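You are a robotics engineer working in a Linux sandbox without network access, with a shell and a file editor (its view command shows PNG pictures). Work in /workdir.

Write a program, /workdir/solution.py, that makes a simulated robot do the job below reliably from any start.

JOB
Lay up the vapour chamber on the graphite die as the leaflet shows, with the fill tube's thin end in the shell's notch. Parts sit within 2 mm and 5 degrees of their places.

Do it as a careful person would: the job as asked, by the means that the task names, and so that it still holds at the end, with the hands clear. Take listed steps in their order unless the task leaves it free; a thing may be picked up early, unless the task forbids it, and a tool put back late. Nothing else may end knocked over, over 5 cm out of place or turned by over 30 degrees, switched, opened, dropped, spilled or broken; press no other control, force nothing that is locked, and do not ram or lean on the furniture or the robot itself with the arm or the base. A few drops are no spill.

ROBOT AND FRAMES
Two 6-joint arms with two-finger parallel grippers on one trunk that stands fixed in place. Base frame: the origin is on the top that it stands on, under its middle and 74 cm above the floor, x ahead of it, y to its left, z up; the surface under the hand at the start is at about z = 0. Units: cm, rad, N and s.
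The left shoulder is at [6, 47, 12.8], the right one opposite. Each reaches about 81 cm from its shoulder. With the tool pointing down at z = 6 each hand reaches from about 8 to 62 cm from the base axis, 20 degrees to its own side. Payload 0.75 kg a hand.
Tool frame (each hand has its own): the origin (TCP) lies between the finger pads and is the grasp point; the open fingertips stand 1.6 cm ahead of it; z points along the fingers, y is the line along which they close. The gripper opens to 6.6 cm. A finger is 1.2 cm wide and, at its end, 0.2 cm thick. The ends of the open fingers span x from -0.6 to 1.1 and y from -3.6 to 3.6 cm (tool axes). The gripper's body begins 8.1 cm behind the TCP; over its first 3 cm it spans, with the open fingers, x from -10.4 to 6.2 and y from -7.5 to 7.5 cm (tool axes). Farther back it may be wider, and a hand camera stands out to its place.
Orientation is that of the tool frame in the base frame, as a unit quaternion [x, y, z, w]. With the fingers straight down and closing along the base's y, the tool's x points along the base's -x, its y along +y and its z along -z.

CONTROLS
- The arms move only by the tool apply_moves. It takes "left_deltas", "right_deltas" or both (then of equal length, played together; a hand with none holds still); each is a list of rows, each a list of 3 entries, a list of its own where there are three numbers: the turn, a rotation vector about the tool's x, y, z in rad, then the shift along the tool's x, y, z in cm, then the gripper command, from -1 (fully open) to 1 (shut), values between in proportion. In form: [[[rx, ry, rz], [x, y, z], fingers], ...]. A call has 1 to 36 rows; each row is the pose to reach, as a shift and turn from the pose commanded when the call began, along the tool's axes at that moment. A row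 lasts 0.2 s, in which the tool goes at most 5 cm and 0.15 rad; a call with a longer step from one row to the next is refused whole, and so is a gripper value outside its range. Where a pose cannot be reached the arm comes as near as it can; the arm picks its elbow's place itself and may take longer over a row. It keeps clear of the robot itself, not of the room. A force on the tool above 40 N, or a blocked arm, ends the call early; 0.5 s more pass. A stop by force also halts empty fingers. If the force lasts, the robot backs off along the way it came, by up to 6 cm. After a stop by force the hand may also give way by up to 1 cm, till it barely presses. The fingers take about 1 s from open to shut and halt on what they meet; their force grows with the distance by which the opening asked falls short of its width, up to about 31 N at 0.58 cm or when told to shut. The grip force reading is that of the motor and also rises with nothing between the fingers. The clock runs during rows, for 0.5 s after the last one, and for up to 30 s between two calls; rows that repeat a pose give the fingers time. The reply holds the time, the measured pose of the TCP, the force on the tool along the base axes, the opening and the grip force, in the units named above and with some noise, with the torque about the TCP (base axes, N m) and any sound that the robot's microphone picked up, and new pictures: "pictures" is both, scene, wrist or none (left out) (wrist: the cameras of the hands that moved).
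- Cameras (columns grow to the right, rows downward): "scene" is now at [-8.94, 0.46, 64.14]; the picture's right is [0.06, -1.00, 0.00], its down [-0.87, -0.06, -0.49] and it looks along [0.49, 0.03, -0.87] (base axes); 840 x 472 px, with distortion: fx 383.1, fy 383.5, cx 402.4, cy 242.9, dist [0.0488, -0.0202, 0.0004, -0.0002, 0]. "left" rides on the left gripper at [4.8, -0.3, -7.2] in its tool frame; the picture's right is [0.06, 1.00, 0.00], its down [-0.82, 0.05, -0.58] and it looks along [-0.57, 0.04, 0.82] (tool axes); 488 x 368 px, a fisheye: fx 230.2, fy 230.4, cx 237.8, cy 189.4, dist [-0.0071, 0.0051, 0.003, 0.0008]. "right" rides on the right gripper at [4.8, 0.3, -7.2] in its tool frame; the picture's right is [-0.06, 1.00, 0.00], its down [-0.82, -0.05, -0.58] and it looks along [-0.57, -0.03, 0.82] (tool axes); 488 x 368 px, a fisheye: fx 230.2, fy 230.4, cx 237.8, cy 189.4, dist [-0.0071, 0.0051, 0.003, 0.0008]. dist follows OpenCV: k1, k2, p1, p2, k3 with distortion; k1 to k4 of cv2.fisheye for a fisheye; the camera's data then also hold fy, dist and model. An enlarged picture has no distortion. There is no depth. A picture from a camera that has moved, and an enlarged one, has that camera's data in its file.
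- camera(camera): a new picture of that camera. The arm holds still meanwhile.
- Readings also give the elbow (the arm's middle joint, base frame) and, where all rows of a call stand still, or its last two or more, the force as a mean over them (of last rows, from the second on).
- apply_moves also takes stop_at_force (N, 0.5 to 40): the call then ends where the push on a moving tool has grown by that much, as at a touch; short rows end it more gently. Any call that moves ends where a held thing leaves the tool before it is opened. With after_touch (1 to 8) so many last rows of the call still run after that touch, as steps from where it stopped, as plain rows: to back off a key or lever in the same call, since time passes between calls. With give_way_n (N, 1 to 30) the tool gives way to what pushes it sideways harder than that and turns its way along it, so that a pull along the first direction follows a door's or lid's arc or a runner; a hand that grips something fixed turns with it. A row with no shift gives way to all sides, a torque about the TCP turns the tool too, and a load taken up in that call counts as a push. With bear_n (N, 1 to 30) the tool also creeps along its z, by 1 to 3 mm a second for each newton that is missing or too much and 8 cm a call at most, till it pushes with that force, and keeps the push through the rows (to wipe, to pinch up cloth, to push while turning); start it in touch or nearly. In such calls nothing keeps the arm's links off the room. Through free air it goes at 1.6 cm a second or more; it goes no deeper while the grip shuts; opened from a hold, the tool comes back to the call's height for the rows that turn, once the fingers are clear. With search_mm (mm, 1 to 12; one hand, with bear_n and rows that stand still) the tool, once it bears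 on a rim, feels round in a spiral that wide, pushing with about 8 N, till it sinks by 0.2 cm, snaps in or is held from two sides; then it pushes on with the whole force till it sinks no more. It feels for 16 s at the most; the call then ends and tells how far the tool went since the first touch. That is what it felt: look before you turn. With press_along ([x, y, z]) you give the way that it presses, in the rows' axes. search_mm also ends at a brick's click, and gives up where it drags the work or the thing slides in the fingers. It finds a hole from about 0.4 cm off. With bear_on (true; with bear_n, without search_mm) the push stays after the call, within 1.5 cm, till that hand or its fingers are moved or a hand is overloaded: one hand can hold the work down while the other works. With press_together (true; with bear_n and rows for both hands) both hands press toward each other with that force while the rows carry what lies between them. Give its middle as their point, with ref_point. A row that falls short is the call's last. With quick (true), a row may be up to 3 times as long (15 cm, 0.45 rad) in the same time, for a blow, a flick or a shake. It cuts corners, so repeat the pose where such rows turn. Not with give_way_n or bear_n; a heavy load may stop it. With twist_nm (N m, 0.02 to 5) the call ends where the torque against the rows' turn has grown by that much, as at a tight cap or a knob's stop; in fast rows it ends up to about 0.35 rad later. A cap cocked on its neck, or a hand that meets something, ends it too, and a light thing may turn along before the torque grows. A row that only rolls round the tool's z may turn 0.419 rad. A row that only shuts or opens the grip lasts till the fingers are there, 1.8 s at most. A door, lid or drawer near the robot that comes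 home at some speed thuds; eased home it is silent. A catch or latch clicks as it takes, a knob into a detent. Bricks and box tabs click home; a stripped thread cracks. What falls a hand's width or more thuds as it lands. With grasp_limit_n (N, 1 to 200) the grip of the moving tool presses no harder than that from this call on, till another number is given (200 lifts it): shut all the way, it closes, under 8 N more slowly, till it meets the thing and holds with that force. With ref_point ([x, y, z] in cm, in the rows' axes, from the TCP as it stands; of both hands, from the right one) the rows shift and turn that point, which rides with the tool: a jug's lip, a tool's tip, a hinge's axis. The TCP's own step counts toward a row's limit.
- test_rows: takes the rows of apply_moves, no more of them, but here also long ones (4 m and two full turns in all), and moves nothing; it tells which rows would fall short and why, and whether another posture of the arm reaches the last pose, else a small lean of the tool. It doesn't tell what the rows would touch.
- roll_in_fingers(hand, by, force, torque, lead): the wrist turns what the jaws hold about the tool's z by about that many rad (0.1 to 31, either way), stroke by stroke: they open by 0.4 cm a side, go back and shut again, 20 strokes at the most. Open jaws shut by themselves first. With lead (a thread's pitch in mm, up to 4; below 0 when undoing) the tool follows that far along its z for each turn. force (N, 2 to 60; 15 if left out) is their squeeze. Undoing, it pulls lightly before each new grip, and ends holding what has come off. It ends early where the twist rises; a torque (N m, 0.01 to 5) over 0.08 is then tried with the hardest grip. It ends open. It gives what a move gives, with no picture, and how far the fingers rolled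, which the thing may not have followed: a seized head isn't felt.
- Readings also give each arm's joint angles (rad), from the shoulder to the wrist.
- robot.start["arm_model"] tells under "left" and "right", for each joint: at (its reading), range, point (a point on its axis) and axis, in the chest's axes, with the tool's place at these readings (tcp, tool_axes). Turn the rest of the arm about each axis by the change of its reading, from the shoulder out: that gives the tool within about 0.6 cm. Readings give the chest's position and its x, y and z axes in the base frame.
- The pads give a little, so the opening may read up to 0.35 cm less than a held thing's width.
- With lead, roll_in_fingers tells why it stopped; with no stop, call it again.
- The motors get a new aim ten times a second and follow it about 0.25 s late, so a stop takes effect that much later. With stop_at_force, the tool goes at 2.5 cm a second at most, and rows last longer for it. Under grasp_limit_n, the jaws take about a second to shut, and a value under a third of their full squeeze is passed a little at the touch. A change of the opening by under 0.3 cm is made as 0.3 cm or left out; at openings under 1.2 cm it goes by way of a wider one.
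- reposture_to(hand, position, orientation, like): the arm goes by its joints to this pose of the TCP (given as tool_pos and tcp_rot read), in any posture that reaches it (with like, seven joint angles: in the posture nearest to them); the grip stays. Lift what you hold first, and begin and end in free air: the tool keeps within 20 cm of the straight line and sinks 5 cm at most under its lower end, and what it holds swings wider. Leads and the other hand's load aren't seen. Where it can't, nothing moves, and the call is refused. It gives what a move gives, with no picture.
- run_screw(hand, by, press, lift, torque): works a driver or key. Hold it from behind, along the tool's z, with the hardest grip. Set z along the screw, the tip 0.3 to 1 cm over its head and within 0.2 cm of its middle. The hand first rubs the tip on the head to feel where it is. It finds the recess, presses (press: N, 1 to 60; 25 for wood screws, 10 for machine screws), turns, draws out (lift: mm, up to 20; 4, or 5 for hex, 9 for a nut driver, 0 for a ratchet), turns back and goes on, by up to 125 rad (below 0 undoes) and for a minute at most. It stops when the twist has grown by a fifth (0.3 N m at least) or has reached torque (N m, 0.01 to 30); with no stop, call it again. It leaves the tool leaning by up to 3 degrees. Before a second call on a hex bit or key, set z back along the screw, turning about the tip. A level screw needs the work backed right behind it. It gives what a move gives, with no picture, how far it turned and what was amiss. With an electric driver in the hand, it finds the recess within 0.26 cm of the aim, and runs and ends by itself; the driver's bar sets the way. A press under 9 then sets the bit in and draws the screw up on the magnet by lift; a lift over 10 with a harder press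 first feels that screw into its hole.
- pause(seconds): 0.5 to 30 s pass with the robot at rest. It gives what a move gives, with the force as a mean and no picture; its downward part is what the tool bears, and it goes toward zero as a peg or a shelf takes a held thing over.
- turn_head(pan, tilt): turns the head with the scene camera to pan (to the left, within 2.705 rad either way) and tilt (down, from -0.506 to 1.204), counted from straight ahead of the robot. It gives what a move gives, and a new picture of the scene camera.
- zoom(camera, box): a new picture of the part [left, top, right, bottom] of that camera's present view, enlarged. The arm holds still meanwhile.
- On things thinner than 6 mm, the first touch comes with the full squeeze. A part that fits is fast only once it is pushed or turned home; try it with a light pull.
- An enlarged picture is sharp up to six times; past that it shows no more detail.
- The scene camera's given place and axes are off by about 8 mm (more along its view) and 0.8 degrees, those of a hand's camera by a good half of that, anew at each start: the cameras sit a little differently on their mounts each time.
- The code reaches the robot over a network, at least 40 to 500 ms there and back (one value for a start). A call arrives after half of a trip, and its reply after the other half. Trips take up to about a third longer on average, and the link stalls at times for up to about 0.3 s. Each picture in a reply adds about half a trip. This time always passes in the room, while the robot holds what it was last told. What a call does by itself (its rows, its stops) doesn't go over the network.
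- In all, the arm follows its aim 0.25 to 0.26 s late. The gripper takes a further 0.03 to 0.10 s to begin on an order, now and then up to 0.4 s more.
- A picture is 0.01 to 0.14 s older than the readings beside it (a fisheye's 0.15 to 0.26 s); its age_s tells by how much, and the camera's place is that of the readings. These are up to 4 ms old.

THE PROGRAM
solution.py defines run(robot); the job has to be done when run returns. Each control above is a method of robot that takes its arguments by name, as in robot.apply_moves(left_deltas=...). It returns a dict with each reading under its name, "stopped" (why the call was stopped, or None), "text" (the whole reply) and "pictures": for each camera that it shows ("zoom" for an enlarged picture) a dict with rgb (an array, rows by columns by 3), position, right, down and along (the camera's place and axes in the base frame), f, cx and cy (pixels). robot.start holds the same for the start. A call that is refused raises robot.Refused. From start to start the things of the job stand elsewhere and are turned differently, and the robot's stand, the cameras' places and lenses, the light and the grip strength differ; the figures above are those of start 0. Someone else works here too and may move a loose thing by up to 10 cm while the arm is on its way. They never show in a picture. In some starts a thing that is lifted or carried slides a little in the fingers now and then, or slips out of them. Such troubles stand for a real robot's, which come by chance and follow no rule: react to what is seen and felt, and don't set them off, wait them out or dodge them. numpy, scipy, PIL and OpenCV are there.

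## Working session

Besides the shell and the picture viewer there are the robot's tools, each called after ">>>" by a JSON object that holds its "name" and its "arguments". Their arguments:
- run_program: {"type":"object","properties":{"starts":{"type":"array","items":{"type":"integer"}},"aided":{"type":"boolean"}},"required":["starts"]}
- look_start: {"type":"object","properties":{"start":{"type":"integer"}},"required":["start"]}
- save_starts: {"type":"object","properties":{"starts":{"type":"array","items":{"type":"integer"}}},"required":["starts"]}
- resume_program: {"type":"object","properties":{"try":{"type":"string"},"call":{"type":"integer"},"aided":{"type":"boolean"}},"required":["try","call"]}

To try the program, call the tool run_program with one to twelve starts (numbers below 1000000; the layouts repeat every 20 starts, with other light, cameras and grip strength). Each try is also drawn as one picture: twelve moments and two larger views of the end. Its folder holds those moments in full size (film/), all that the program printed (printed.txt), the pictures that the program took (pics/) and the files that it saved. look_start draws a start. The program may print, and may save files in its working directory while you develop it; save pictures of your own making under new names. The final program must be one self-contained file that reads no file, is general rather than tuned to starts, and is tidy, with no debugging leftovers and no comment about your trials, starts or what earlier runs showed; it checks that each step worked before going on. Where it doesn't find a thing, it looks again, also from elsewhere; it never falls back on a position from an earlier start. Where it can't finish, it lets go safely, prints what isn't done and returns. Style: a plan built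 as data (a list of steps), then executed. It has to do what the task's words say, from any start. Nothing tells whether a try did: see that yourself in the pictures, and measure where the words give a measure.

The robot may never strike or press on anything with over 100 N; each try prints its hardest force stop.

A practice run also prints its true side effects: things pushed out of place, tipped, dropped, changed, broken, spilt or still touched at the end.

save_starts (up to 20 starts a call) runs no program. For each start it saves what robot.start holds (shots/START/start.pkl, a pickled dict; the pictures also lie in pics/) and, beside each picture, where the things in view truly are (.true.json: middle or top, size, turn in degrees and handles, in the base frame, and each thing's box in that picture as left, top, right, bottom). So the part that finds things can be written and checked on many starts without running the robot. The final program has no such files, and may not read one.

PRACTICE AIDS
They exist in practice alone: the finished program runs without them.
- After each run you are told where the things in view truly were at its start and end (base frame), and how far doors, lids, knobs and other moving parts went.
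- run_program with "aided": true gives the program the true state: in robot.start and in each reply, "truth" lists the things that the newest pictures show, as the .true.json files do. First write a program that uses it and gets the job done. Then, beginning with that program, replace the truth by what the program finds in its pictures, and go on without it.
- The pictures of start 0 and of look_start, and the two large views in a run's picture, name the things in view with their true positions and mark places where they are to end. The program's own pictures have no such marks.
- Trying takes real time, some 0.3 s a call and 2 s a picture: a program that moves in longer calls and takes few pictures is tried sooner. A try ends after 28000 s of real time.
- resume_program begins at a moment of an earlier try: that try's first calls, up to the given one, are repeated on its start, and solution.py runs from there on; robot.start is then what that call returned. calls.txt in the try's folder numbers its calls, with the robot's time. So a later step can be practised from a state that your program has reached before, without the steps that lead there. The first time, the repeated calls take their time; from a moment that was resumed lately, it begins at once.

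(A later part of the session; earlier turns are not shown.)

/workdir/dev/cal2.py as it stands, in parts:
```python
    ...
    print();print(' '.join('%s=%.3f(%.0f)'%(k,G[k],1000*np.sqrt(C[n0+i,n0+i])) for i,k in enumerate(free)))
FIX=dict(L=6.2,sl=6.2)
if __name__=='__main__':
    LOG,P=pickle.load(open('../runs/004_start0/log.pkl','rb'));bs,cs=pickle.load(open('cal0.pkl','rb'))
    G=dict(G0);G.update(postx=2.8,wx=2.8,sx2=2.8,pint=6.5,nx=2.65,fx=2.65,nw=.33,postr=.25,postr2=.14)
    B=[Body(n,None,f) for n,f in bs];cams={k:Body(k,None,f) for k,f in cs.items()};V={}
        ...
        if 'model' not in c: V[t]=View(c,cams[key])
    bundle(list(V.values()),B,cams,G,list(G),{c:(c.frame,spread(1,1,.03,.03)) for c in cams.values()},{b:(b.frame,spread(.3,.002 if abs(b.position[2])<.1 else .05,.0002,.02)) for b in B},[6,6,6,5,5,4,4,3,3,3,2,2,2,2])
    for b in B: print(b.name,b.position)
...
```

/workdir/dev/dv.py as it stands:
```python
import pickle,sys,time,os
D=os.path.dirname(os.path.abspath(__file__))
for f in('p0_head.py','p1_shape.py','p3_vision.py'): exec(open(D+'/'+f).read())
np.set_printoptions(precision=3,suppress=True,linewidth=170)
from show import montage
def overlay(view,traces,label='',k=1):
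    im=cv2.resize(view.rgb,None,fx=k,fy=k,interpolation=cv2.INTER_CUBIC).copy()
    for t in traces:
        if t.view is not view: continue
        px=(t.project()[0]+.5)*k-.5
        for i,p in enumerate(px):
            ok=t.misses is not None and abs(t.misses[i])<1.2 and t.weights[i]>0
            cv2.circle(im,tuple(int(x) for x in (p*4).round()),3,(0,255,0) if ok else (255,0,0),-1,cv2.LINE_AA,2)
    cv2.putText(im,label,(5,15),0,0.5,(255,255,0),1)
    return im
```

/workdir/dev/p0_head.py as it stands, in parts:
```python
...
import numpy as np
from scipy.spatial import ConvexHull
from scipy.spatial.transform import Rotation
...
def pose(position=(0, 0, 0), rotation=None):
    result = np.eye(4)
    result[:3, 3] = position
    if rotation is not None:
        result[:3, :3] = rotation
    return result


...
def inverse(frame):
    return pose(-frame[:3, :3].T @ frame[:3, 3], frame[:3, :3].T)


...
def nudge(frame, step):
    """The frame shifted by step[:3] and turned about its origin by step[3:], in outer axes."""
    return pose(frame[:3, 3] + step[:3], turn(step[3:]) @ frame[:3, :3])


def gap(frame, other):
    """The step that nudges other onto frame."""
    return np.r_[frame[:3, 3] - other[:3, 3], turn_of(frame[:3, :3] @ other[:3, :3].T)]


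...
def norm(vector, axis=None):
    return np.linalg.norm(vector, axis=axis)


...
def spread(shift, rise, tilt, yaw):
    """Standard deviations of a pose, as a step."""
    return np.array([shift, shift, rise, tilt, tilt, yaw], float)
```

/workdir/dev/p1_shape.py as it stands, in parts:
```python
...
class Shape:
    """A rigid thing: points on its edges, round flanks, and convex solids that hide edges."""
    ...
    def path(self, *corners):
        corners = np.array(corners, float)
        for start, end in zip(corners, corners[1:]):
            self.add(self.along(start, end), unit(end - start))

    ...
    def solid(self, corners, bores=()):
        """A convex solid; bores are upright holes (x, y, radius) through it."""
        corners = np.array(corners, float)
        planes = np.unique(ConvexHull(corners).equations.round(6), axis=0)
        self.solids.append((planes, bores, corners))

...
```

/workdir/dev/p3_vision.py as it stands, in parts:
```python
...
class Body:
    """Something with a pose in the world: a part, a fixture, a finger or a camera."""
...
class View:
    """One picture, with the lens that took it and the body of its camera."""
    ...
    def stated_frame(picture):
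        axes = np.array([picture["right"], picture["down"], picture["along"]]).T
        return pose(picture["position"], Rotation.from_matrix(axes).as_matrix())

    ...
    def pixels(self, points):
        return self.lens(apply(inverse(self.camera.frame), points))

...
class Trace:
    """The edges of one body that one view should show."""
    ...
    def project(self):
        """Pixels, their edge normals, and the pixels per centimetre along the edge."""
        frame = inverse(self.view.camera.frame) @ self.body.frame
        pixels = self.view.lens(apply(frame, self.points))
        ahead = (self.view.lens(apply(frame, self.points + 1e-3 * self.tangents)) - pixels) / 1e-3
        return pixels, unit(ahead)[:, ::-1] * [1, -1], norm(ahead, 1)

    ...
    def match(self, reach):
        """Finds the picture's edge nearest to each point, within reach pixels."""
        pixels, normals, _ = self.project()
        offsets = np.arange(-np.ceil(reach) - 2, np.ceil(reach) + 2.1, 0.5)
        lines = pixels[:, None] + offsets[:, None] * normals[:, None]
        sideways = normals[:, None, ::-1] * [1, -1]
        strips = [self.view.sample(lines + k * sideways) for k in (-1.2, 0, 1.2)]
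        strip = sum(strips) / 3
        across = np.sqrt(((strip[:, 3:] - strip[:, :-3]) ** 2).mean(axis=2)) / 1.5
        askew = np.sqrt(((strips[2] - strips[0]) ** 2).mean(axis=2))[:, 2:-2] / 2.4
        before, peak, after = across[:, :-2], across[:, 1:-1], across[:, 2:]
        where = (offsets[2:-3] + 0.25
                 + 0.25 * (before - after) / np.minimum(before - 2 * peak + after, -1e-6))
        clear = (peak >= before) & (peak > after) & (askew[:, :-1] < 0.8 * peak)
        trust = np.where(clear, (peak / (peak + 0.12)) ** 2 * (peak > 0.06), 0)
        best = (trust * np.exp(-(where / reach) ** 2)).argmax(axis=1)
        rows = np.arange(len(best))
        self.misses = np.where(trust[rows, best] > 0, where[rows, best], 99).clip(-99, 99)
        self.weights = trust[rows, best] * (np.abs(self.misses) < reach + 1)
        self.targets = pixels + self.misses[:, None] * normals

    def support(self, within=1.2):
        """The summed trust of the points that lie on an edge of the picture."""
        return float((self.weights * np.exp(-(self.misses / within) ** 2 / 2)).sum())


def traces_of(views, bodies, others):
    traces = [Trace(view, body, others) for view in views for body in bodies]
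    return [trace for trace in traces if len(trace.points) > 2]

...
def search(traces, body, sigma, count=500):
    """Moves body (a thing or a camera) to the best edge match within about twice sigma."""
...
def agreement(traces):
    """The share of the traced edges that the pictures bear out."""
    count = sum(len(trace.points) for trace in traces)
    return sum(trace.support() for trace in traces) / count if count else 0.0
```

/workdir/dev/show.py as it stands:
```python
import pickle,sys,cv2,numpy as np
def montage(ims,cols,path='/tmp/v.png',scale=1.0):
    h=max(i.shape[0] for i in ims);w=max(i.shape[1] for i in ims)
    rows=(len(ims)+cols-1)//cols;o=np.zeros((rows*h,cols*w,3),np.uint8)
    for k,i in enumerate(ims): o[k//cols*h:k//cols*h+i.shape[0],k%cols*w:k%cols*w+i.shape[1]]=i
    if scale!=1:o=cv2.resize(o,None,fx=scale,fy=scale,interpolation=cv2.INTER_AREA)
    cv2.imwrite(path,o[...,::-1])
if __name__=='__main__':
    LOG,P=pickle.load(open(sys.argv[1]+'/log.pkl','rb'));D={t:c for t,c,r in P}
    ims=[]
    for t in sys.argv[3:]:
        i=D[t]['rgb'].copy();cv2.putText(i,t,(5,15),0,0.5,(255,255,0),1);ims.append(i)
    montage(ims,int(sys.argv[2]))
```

View /tmp/v.png

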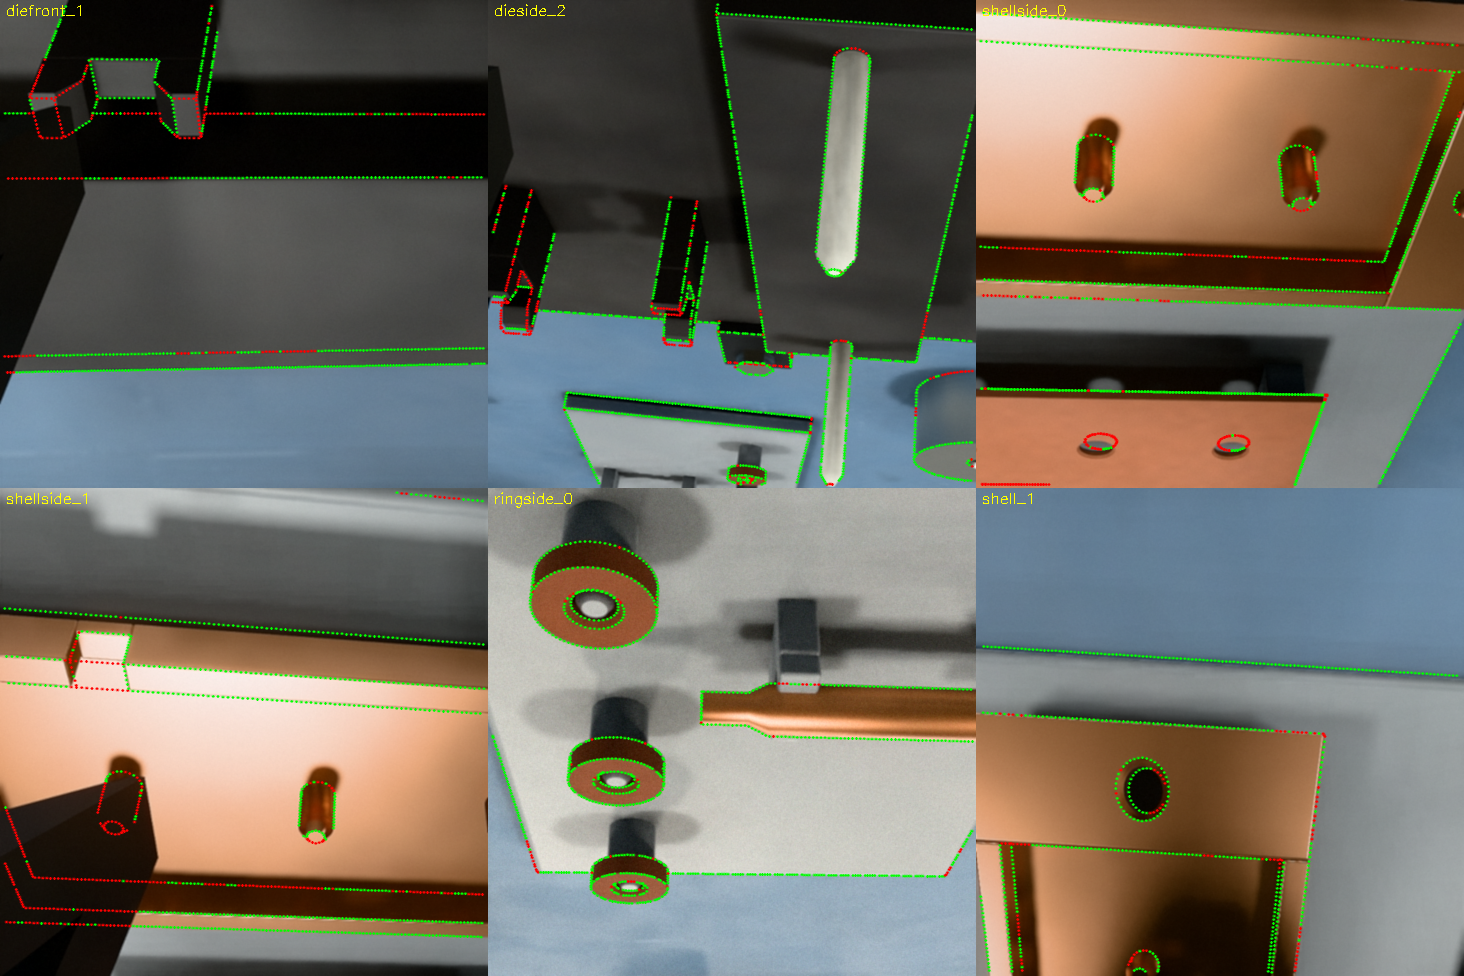

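>>> {"name": "run_program", "arguments": {"starts": [0]}}

```text
start 0: the program ran to its end; ended at 37 s after 33 calls; force stops 0; side effects: none; picture: runs/007_start0/film.png
truly, at the start (base frame, cm): milled shell middle [4.0, 25.1, 2.3], turned -94.0 degrees; holed wick middle [12.4, 24.5, 1.9], turned -94.0 degrees; sintered ring middle [21.2, -19.0, 2.0], turned -95.0 degrees; sintered ring middle [20.8, -23.5, 2.0], turned -95.0 degrees; sintered ring middle [20.3, -27.9, 2.0], turned -95.0 degrees; fill tube middle [16.3, -25.3, 2.2], turned -95.0 degrees; closing sheet middle [20.9, 23.9, 1.9], turned -94.0 degrees; pressure block middle [5.6, -12.6, 1.5], turned 106.0 degrees; ring weight middle [30.2, -12.5, 1.3], turned -46.0 degrees; lay-up leaflet middle [46.6, 16.0, 13.3], turned -91.0 degrees; pegged board middle [18.2, -23.2, 1.1], turned -95.0 degrees; ribbed board middle [12.4, 24.5, 0.9], turned -94.0 degrees; mesh roll middle [53.0, -42.0, 8.0], turned -80.0 degrees; mesh roll middle [51.5, -51.5, 8.0], turned -105.0 degrees
truly, at the end (base frame, cm): milled shell middle [4.0, 25.1, 2.3], turned -94.0 degrees; holed wick middle [12.4, 24.5, 1.9], turned -94.0 degrees; sintered ring middle [21.2, -19.0, 2.0], turned -95.0 degrees; sintered ring middle [20.8, -23.5, 2.0], turned -95.0 degrees; sintered ring middle [20.3, -27.9, 2.0], turned -95.0 degrees; fill tube middle [16.3, -25.3, 2.2], turned -95.0 degrees; closing sheet middle [20.9, 23.9, 1.9], turned -94.0 degrees; pressure block middle [5.6, -12.6, 1.5], turned 106.0 degrees; ring weight middle [30.2, -12.5, 1.3], turned -46.0 degrees; lay-up leaflet middle [46.6, 16.0, 13.3], turned -91.0 degrees; pegged board middle [18.2, -23.2, 1.1], turned -95.0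 degrees; ribbed board middle [12.4, 24.5, 0.9], turned -94.0 degrees; mesh roll middle [53.0, -42.0, 8.0], turned -80.0 degrees; shell carton middle [49.5, 55.0, 5.5], turned -86.0 degrees; mesh roll middle [51.5, -51.5, 8.0], turned -105.0 degrees
-1 6.6 0.0
-0.55 5.09 0.0
-0.2 4.01 0.1
0.5 1.7 0.0
0.75 0.79 0.1
1 0.0 24.7
```

```bash
cd /workdir/dev; python3 - <<'EOF'
import pickle,cv2,numpy as np
from show import montage
LOG,P=pickle.load(open('../runs/007_start0/log.pkl','rb'));D={t:c for t,c,r in P}
g=lambda i:(255*(i/255.)**0.55).astype(np.uint8)
montage([g(D[t]['rgb']) for t in ['f-0.55_w','f-0.55_1','f0.5_0']]+[g(D[t]['rgb'][:,176:664]) for t in ['side180','side135','side90']],3)
for t in ['f-0.55_w','f-0.55_1','f0.5_0']: print({k:v for k,v in D[t].items() if k in('f','cx','cy')})
EOF
```

```text
{'f': 408.4, 'cx': 234.3, 'cy': 307.0}
{'f': 1168.6, 'cx': -109.0, 'cy': 398.4}
{'f': 1283.0, 'cx': 226.4, 'cy': 393.3}
```

View /tmp/v.png

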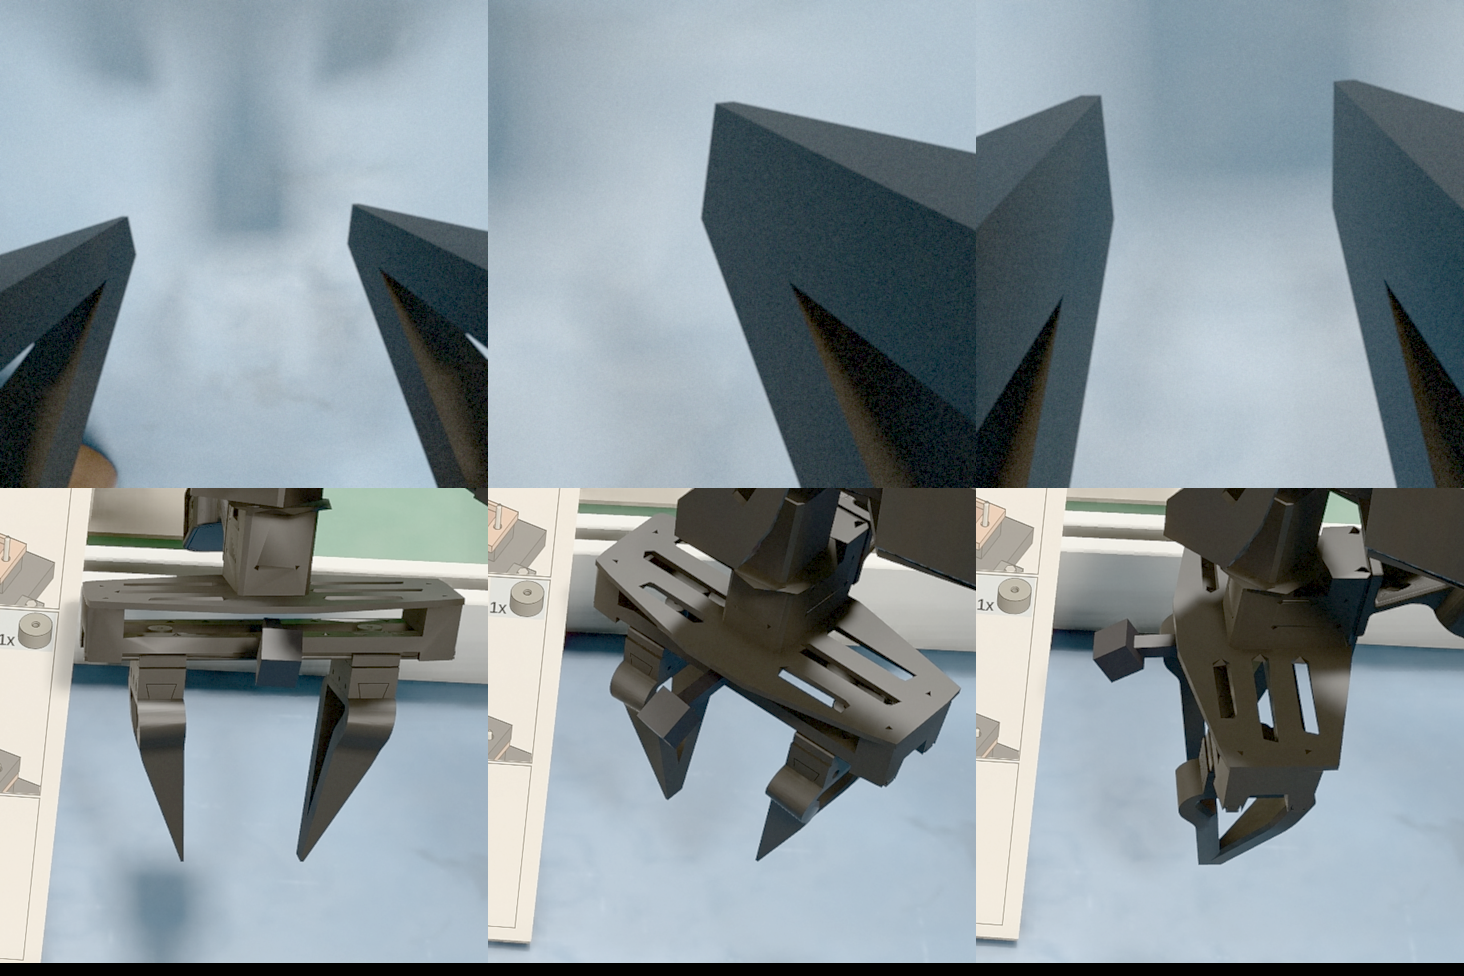

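```bash
cd /workdir/dev && python3 - <<'EOF'
s=open('p3_vision.py').read()
s=s.replace("""        self.targets = pixels + self.misses[:, None] * normals

""","""        self.targets = pixels + self.misses[:, None] * normals
        # An edge of the picture belongs to the nearest of the model's parallel edges only.
        near = KDTree(pixels).query(self.targets, k=min(5, len(pixels)))[1]
        apart = self.targets[:, None] - pixels[near]
        rival = np.abs((apart * normals[near]).sum(axis=2))
        abreast = norm(apart, 2) ** 2 - rival ** 2 < self.SPACING ** 2 / 2
        parallel = np.abs((normals[:, None] * normals[near]).sum(axis=2)) > 0.9
        self.weights[(abreast & parallel & (rival < np.abs(self.misses)[:, None] - 0.4)).any(1)] = 0

""")
open('p3_vision.py','w').write(s)
s=open('p0_head.py').read()
s=s.replace("import ConvexHull","import ConvexHull, KDTree")
open('p0_head.py','w').write(s)
s=open('cal2.py').read()
s=s.replace("FIX=dict(L=6.2,sl=6.2)","FIX=dict(L=6.2,sl=6.2,W=2.6,sw=2.6,rh=.4,kl=6.4,kw=2.3,gr=2.5,ww=2.0)").replace("[6,6,6,5,5,4,4,3,3,3,2,2,2,2]","[6,6,5,5,4,4,3,3,3,2,2,2,2,1.5,1.5]").replace("else .05,.0002","else .01,.0002")
s=s.replace("G.update(postx=2.8,wx=2.8,sx2=2.8,pint=6.5,nx=2.65,fx=2.65,nw=.33,postr=.25,postr2=.14)","G.update(postx=2.8,wx=2.8,sx2=2.8,pint=6.6,postr=.25,postr2=.13,bh=1.6,ph=3.2,fh=4.2,fs=3.3,fm=3.8,sh=3.9,ch=2.0,oh=2.45,ft=.3,by1=4.2,cy=-2.5,wr=.33,sr2=.35,kh=1.6,H=.95,nz=.37,rbh=.7,pinc=.25)")
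open('cal2.py','w').write(s)
EOF
cat > cal3.py <<'EOF'
from dv import *
from scipy.optimize import least_squares
LOG,P=pickle.load(open('../runs/007_start0/log.pkl','rb'))
def jaws(w,p):
    hw,tt,sp,sm,so,si,dw=p;s=Shape();Z=4.0
    for k in(-1,1):
        y=k*(w/2+dw)
        A,B_,A2,B2=(hw,y,0),(-hw,y,0),(hw,y+k*tt,0),(-hw,y+k*tt,0)
        C,D_,C2,D2=(hw+sp*Z,y+k*si*Z,-Z),(-hw-sm*Z,y+k*si*Z,-Z),(hw+sp*Z,y+k*(tt+so*Z),-Z),(-hw-sm*Z,y+k*(tt+so*Z),-Z)
        s.solid([A,B_,A2,B2,C,D_,C2,D2]);s.path(C2,A2,A,B_,D_);s.path(A,C)
    return s
cam=Body('cam',None,np.eye(4));V=[]
for t,c,r in P:
    if t[0]=='f' and 'model' not in c and r is not None and not t.startswith('f1'):
        w=[x[2]['right_gripper_width'] for x in P if x[0]==t.split('_')[0]][0];V.append((t,View(c,cam),w))
t,c,r=P[0];M=pose(r['right_tool_pos'],Rotation.from_quat(r['right_tcp_rot']).as_matrix());X=inverse(M)@View.stated_frame(c);print(X)
cam.frame=pose((0,0,-1.6))@X;f0=cam.frame
p=np.array([.6,.15,.25,.45,.3,0,0])
hand=Body('hand',jaws(5.09,p),np.eye(4))
tr=[Trace(v,Body('h',jaws(w,p),np.eye(4)),[]) for t,v,w in V]
for t_ in tr: t_.points,t_.tangents=t_.points[t_.points[:,2]>-.6],t_.tangents[t_.points[:,2]>-.6]
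search([t for t in tr if len(t.points)>3],cam,spread(.3,.3,.001,.001));print(cam.position)
for reach,zmax in[(25,1),(25,1.5),(20,2),(15,3),(10,4),(6,4),(4,4),(3,4),(2,4),(2,4)]:
    tr=[(Trace(v,Body('h',jaws(w,p),np.eye(4)),[]),w) for t,v,w in V];data=[]
    for t_,w in tr:
        t_.match(reach);full=t_.body.shape.points;idx=KDTree(full).query(t_.points)[1];nm=t_.project()[1]
        frac=t_.points.copy();data.append((t_,w,idx,nm,t_.weights*(t_.points[:,2]>-zmax)))
    def res(x):
        cam.frame=nudge(f0,x[7:]);o=[]
        for t_,w,idx,nm,wt in data:
            pts=t_.points+((jaws(w,p+(x[:7]-p)*1e-3).points-t_.body.shape.points)*1e3)[idx]
            o.append(((t_.targets-t_.view.pixels(pts))*nm).sum(1).clip(-99,99)*np.sqrt(wt))
        return np.r_[np.concatenate(o),x[7:10]/.4,x[10:]/[.007,.0001,.007],(x[:7]-[.6,.15,.25,.45,.3,0,0])/.1]
    s=least_squares(res,np.r_[p,gap(cam.frame,f0)],loss='cauchy',f_scale=reach/3,max_nfev=6,diff_step=None);p=s.x[:7];cam.frame=nudge(f0,s.x[7:]);print(reach,p,s.x[7:10],np.degrees(s.x[10:]),round(agreement([t for t,w in tr]),2))
ims=[overlay(t_.view,[t_]) for (t_,w),(t,v,_) in zip(tr,V) if t in('f-0.55_w','f-0.55_1','f0.5_0')];montage(ims,3,'/tmp/v2.png',0.7)
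EOF
export OMP_NUM_THREADS=1 OPENBLAS_NUM_THREADS=1; (python3 cal2.py > /tmp/c2.txt &) ; python3 cal3.py; sleep 45; cat /tmp/c2.txt
```

```text
[[-0.058 -0.817 -0.574  4.628]
 [ 0.998 -0.047 -0.034  0.143]
 [ 0.    -0.575  0.818 -7.222]
 [ 0.     0.     0.     1.   ]]
[ 4.136  0.11  -8.864]
25 [0.468 0.18  0.217 0.39  0.343 0.119 0.003] [-0.65  -0.021 -0.062] [ 0.084  0.153 -0.09 ] 0.28
25 [ 0.514  0.108  0.221  0.314  0.477  0.098 -0.004] [-0.328 -0.028  0.091] [ 0.068 -1.837 -0.128] 0.32
20 [ 0.506  0.132  0.188  0.368  0.482  0.104 -0.008] [-0.622 -0.013 -0.036] [ 0.139  0.093 -0.091] 0.61
15 [ 0.505  0.152  0.192  0.367  0.469  0.106 -0.008] [-0.609 -0.028 -0.031] [ 0.062  0.031 -0.138] 0.66
10 [ 0.503  0.158  0.193  0.368  0.467  0.107 -0.009] [-0.598 -0.028 -0.027] [ 0.065 -0.037 -0.143] 0.68
6 [ 0.502  0.163  0.193  0.369  0.463  0.107 -0.008] [-0.608 -0.028 -0.032] [ 0.065  0.028 -0.141] 0.68
4 [ 0.502  0.164  0.193  0.369  0.463  0.107 -0.008] [-0.605 -0.029 -0.031] [ 0.062  0.003 -0.138] 0.68
3 [ 0.502  0.167  0.193  0.368  0.462  0.107 -0.008] [-0.604 -0.03  -0.03 ] [ 0.058  0.    -0.138] 0.69
2 [ 0.502  0.167  0.193  0.368  0.463  0.107 -0.008] [-0.604 -0.03  -0.029] [ 0.053  0.    -0.136] 0.69
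2 [ 0.502  0.167  0.193  0.367  0.463  0.107 -0.008] [-0.604 -0.031 -0.03 ] [ 0.052  0.    -0.136] 0.68
6 0.386; 6 0.499; 5 0.532; 5 0.542; 4 0.555; 4 0.559; 3 0.562; 3 0.562; 3 0.562; 
```

View /tmp/v2.png

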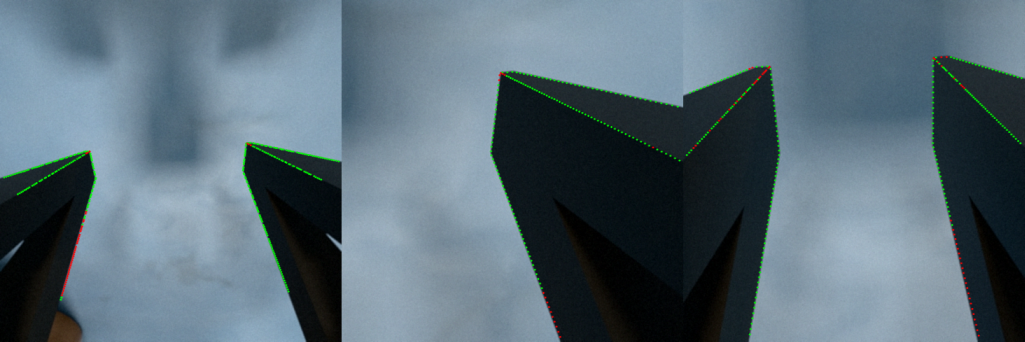

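```bash
cd /workdir/dev; sleep 20; cat /tmp/c2.txt; python3 - <<'EOF'
from dv import *
LOG,P=pickle.load(open('../runs/004_start0/log.pkl','rb'))
for t,c,r in P:
    if c.get('model')=='fisheye':
        s='left' if t in('shell','wick','sheet','shellside','die','dieside','diefront') else 'right'
        M=pose(r[s+'_tool_pos'],Rotation.from_quat(r[s+'_tcp_rot']).as_matrix());X=inverse(M)@View.stated_frame(c);print(t,X[:3,3],X[:3,2])
for k in (0,1,2,3):
  r=pickle.load(open(f'../shots/{k}/start.pkl','rb'))
  for s in('left','right'):
    c=r['pictures'][s];M=pose(r[s+'_tool_pos'],Rotation.from_quat(r[s+'_tcp_rot']).as_matrix());X=inverse(M)@View.stated_frame(c);print(k,s,X[:3,3],X[:3,2],X[:3,0],c['f'])
EOF
```

```text
6 0.386; 6 0.499; 5 0.532; 5 0.542; 4 0.555; 4 0.559; 3 0.562; 3 0.562; 3 0.562; 2 0.564; 2 0.563; 2 0.563; 2 0.562; 1.5 0.562; 1.5 0.562; 
bx=8.502(3) by0=-9.200(6) by1=4.188(3) bh=1.713(6) px=6.230(3) py=1.888(1) ph=3.338(6) pinx=5.415(3) pinr=0.261(1) pint=6.776(9) pinc=0.241(12) pinr2=0.098(5) fx=2.608(4) fw=0.991(2) fy1=-3.604(3) fy2=-7.238(7) ft=0.291(2) fh=4.349(13) fs=3.447(10) fi=0.436(4) fi2=0.701(4) fm=3.951(20) sy0=-8.520(50) sy1=-8.034(14) sh=3.995(55) cx0=8.153(4) cx1=10.540(4) cy=-2.505(3) cw=0.976(3) ch=2.121(7) ox=9.635(5) orad=0.566(3) oh=2.553(7) L=6.200(0) W=2.600(0) H=0.914(4) cl=4.601(2) cwid=2.200(1) cf=0.283(5) hx=5.400(2) hr=0.294(4) hc=0.393(2) postx=2.801(3) postr=0.249(2) postt=1.160(7) postc=0.177(16) postr2=0.128(3) nx=2.544(7) nw=0.277(6) nz=0.342(9) wl=4.442(3) ww=2.000(0) wh=0.201(8) wr=0.330(2) wx=2.796(4) sl=6.200(0) sw=2.600(0) st=0.271(7) sr=0.291(3) sr2=0.344(2) sx=5.400(3) sx2=2.806(3) rr=0.793(1) rh=0.400(0) ri=0.300(1) rc=0.378(2) tr=0.397(1) tr2=0.243(2) ty0=-2.883(40) ty1=1.792(41) ty2=2.104(41) ty3=2.791(40) kl=6.400(0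) kw=2.300(0) kh=1.605(10) kx=5.407(3) kr=0.300(3) kc=0.401(2) kp=0.395(3) kt=3.006(13) kpc=0.310(27) kp2=0.204(5) gr=2.500(0) gh=2.606(7) gi=0.457(2) gc=0.608(2) rbx=7.191(2) rby=12.482(3) rbh=0.762(6) pbx=7.012(3) pby=4.971(3) pbh=0.667(3)
die [24.967  4.939  0.012]
shell [ 3.823 25.02   1.795]
wick [12.336 24.462  1.807]
sheet [20.825 23.866  1.811]
ring [ 21.148 -19.094   1.778]
ring [ 20.722 -23.589   1.803]
ring [ 20.306 -28.046   1.817]
tube [ 16.342 -25.466   2.19 ]
block [  5.494 -12.667   0.005]
weight [ 30.208 -12.566  -0.   ]
ribbed [12.322 24.44   0.004]
pegged [ 18.151 -23.301  -0.002]
shell [ 4.764 -0.254 -7.167] [-0.575  0.033  0.818]
wick [ 4.731 -0.299 -7.187] [-0.574  0.034  0.818]
sheet [ 4.747 -0.223 -7.19 ] [-0.575  0.032  0.818]
shellside [ 4.71  -0.276 -7.148] [-0.573  0.035  0.819]
die [ 4.74  -0.277 -7.182] [-0.575  0.034  0.817]
dieside [ 4.736 -0.25  -7.176] [-0.574  0.034  0.818]
diefront [ 4.705 -0.292 -7.206] [-0.573  0.034  0.819]
ring [ 4.629  0.134 -7.27 ] [-0.573 -0.035  0.819]
ringside [ 4.86   0.208 -7.323] [-0.574 -0.035  0.818]
weight [ 4.647  0.123 -7.244] [-0.575 -0.033  0.818]
block [ 4.895  0.196 -7.276] [-0.574 -0.032  0.818]
0 left [ 4.733 -0.299 -7.151] [-0.574  0.034  0.818] [0.059 0.998 0.   ] 230.2
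0 right [ 4.661  0.141 -7.238] [-0.574 -0.035  0.818] [-0.06   0.998  0.001] 230.2
1 left [ 4.749 -0.304 -7.17 ] [-0.574  0.034  0.818] [ 0.06   0.998 -0.   ] 230.2
1 right [ 4.64   0.176 -7.21 ] [-0.574 -0.035  0.818] [-0.061  0.998 -0.   ] 230.2
2 left [ 4.719 -0.247 -7.19 ] [-0.574  0.035  0.818] [ 0.06   0.998 -0.001] 230.2
2 right [ 4.574  0.401 -7.223] [-0.574 -0.035  0.818] [-0.061  0.998 -0.001] 230.2
3 left [ 4.732 -0.259 -7.177] [-0.574  0.034  0.818] [ 0.059  0.998 -0.   ] 230.2
3 right [ 4.59   0.247 -7.221] [-0.573 -0.032  0.819] [-0.058  0.998 -0.002] 230.2
```

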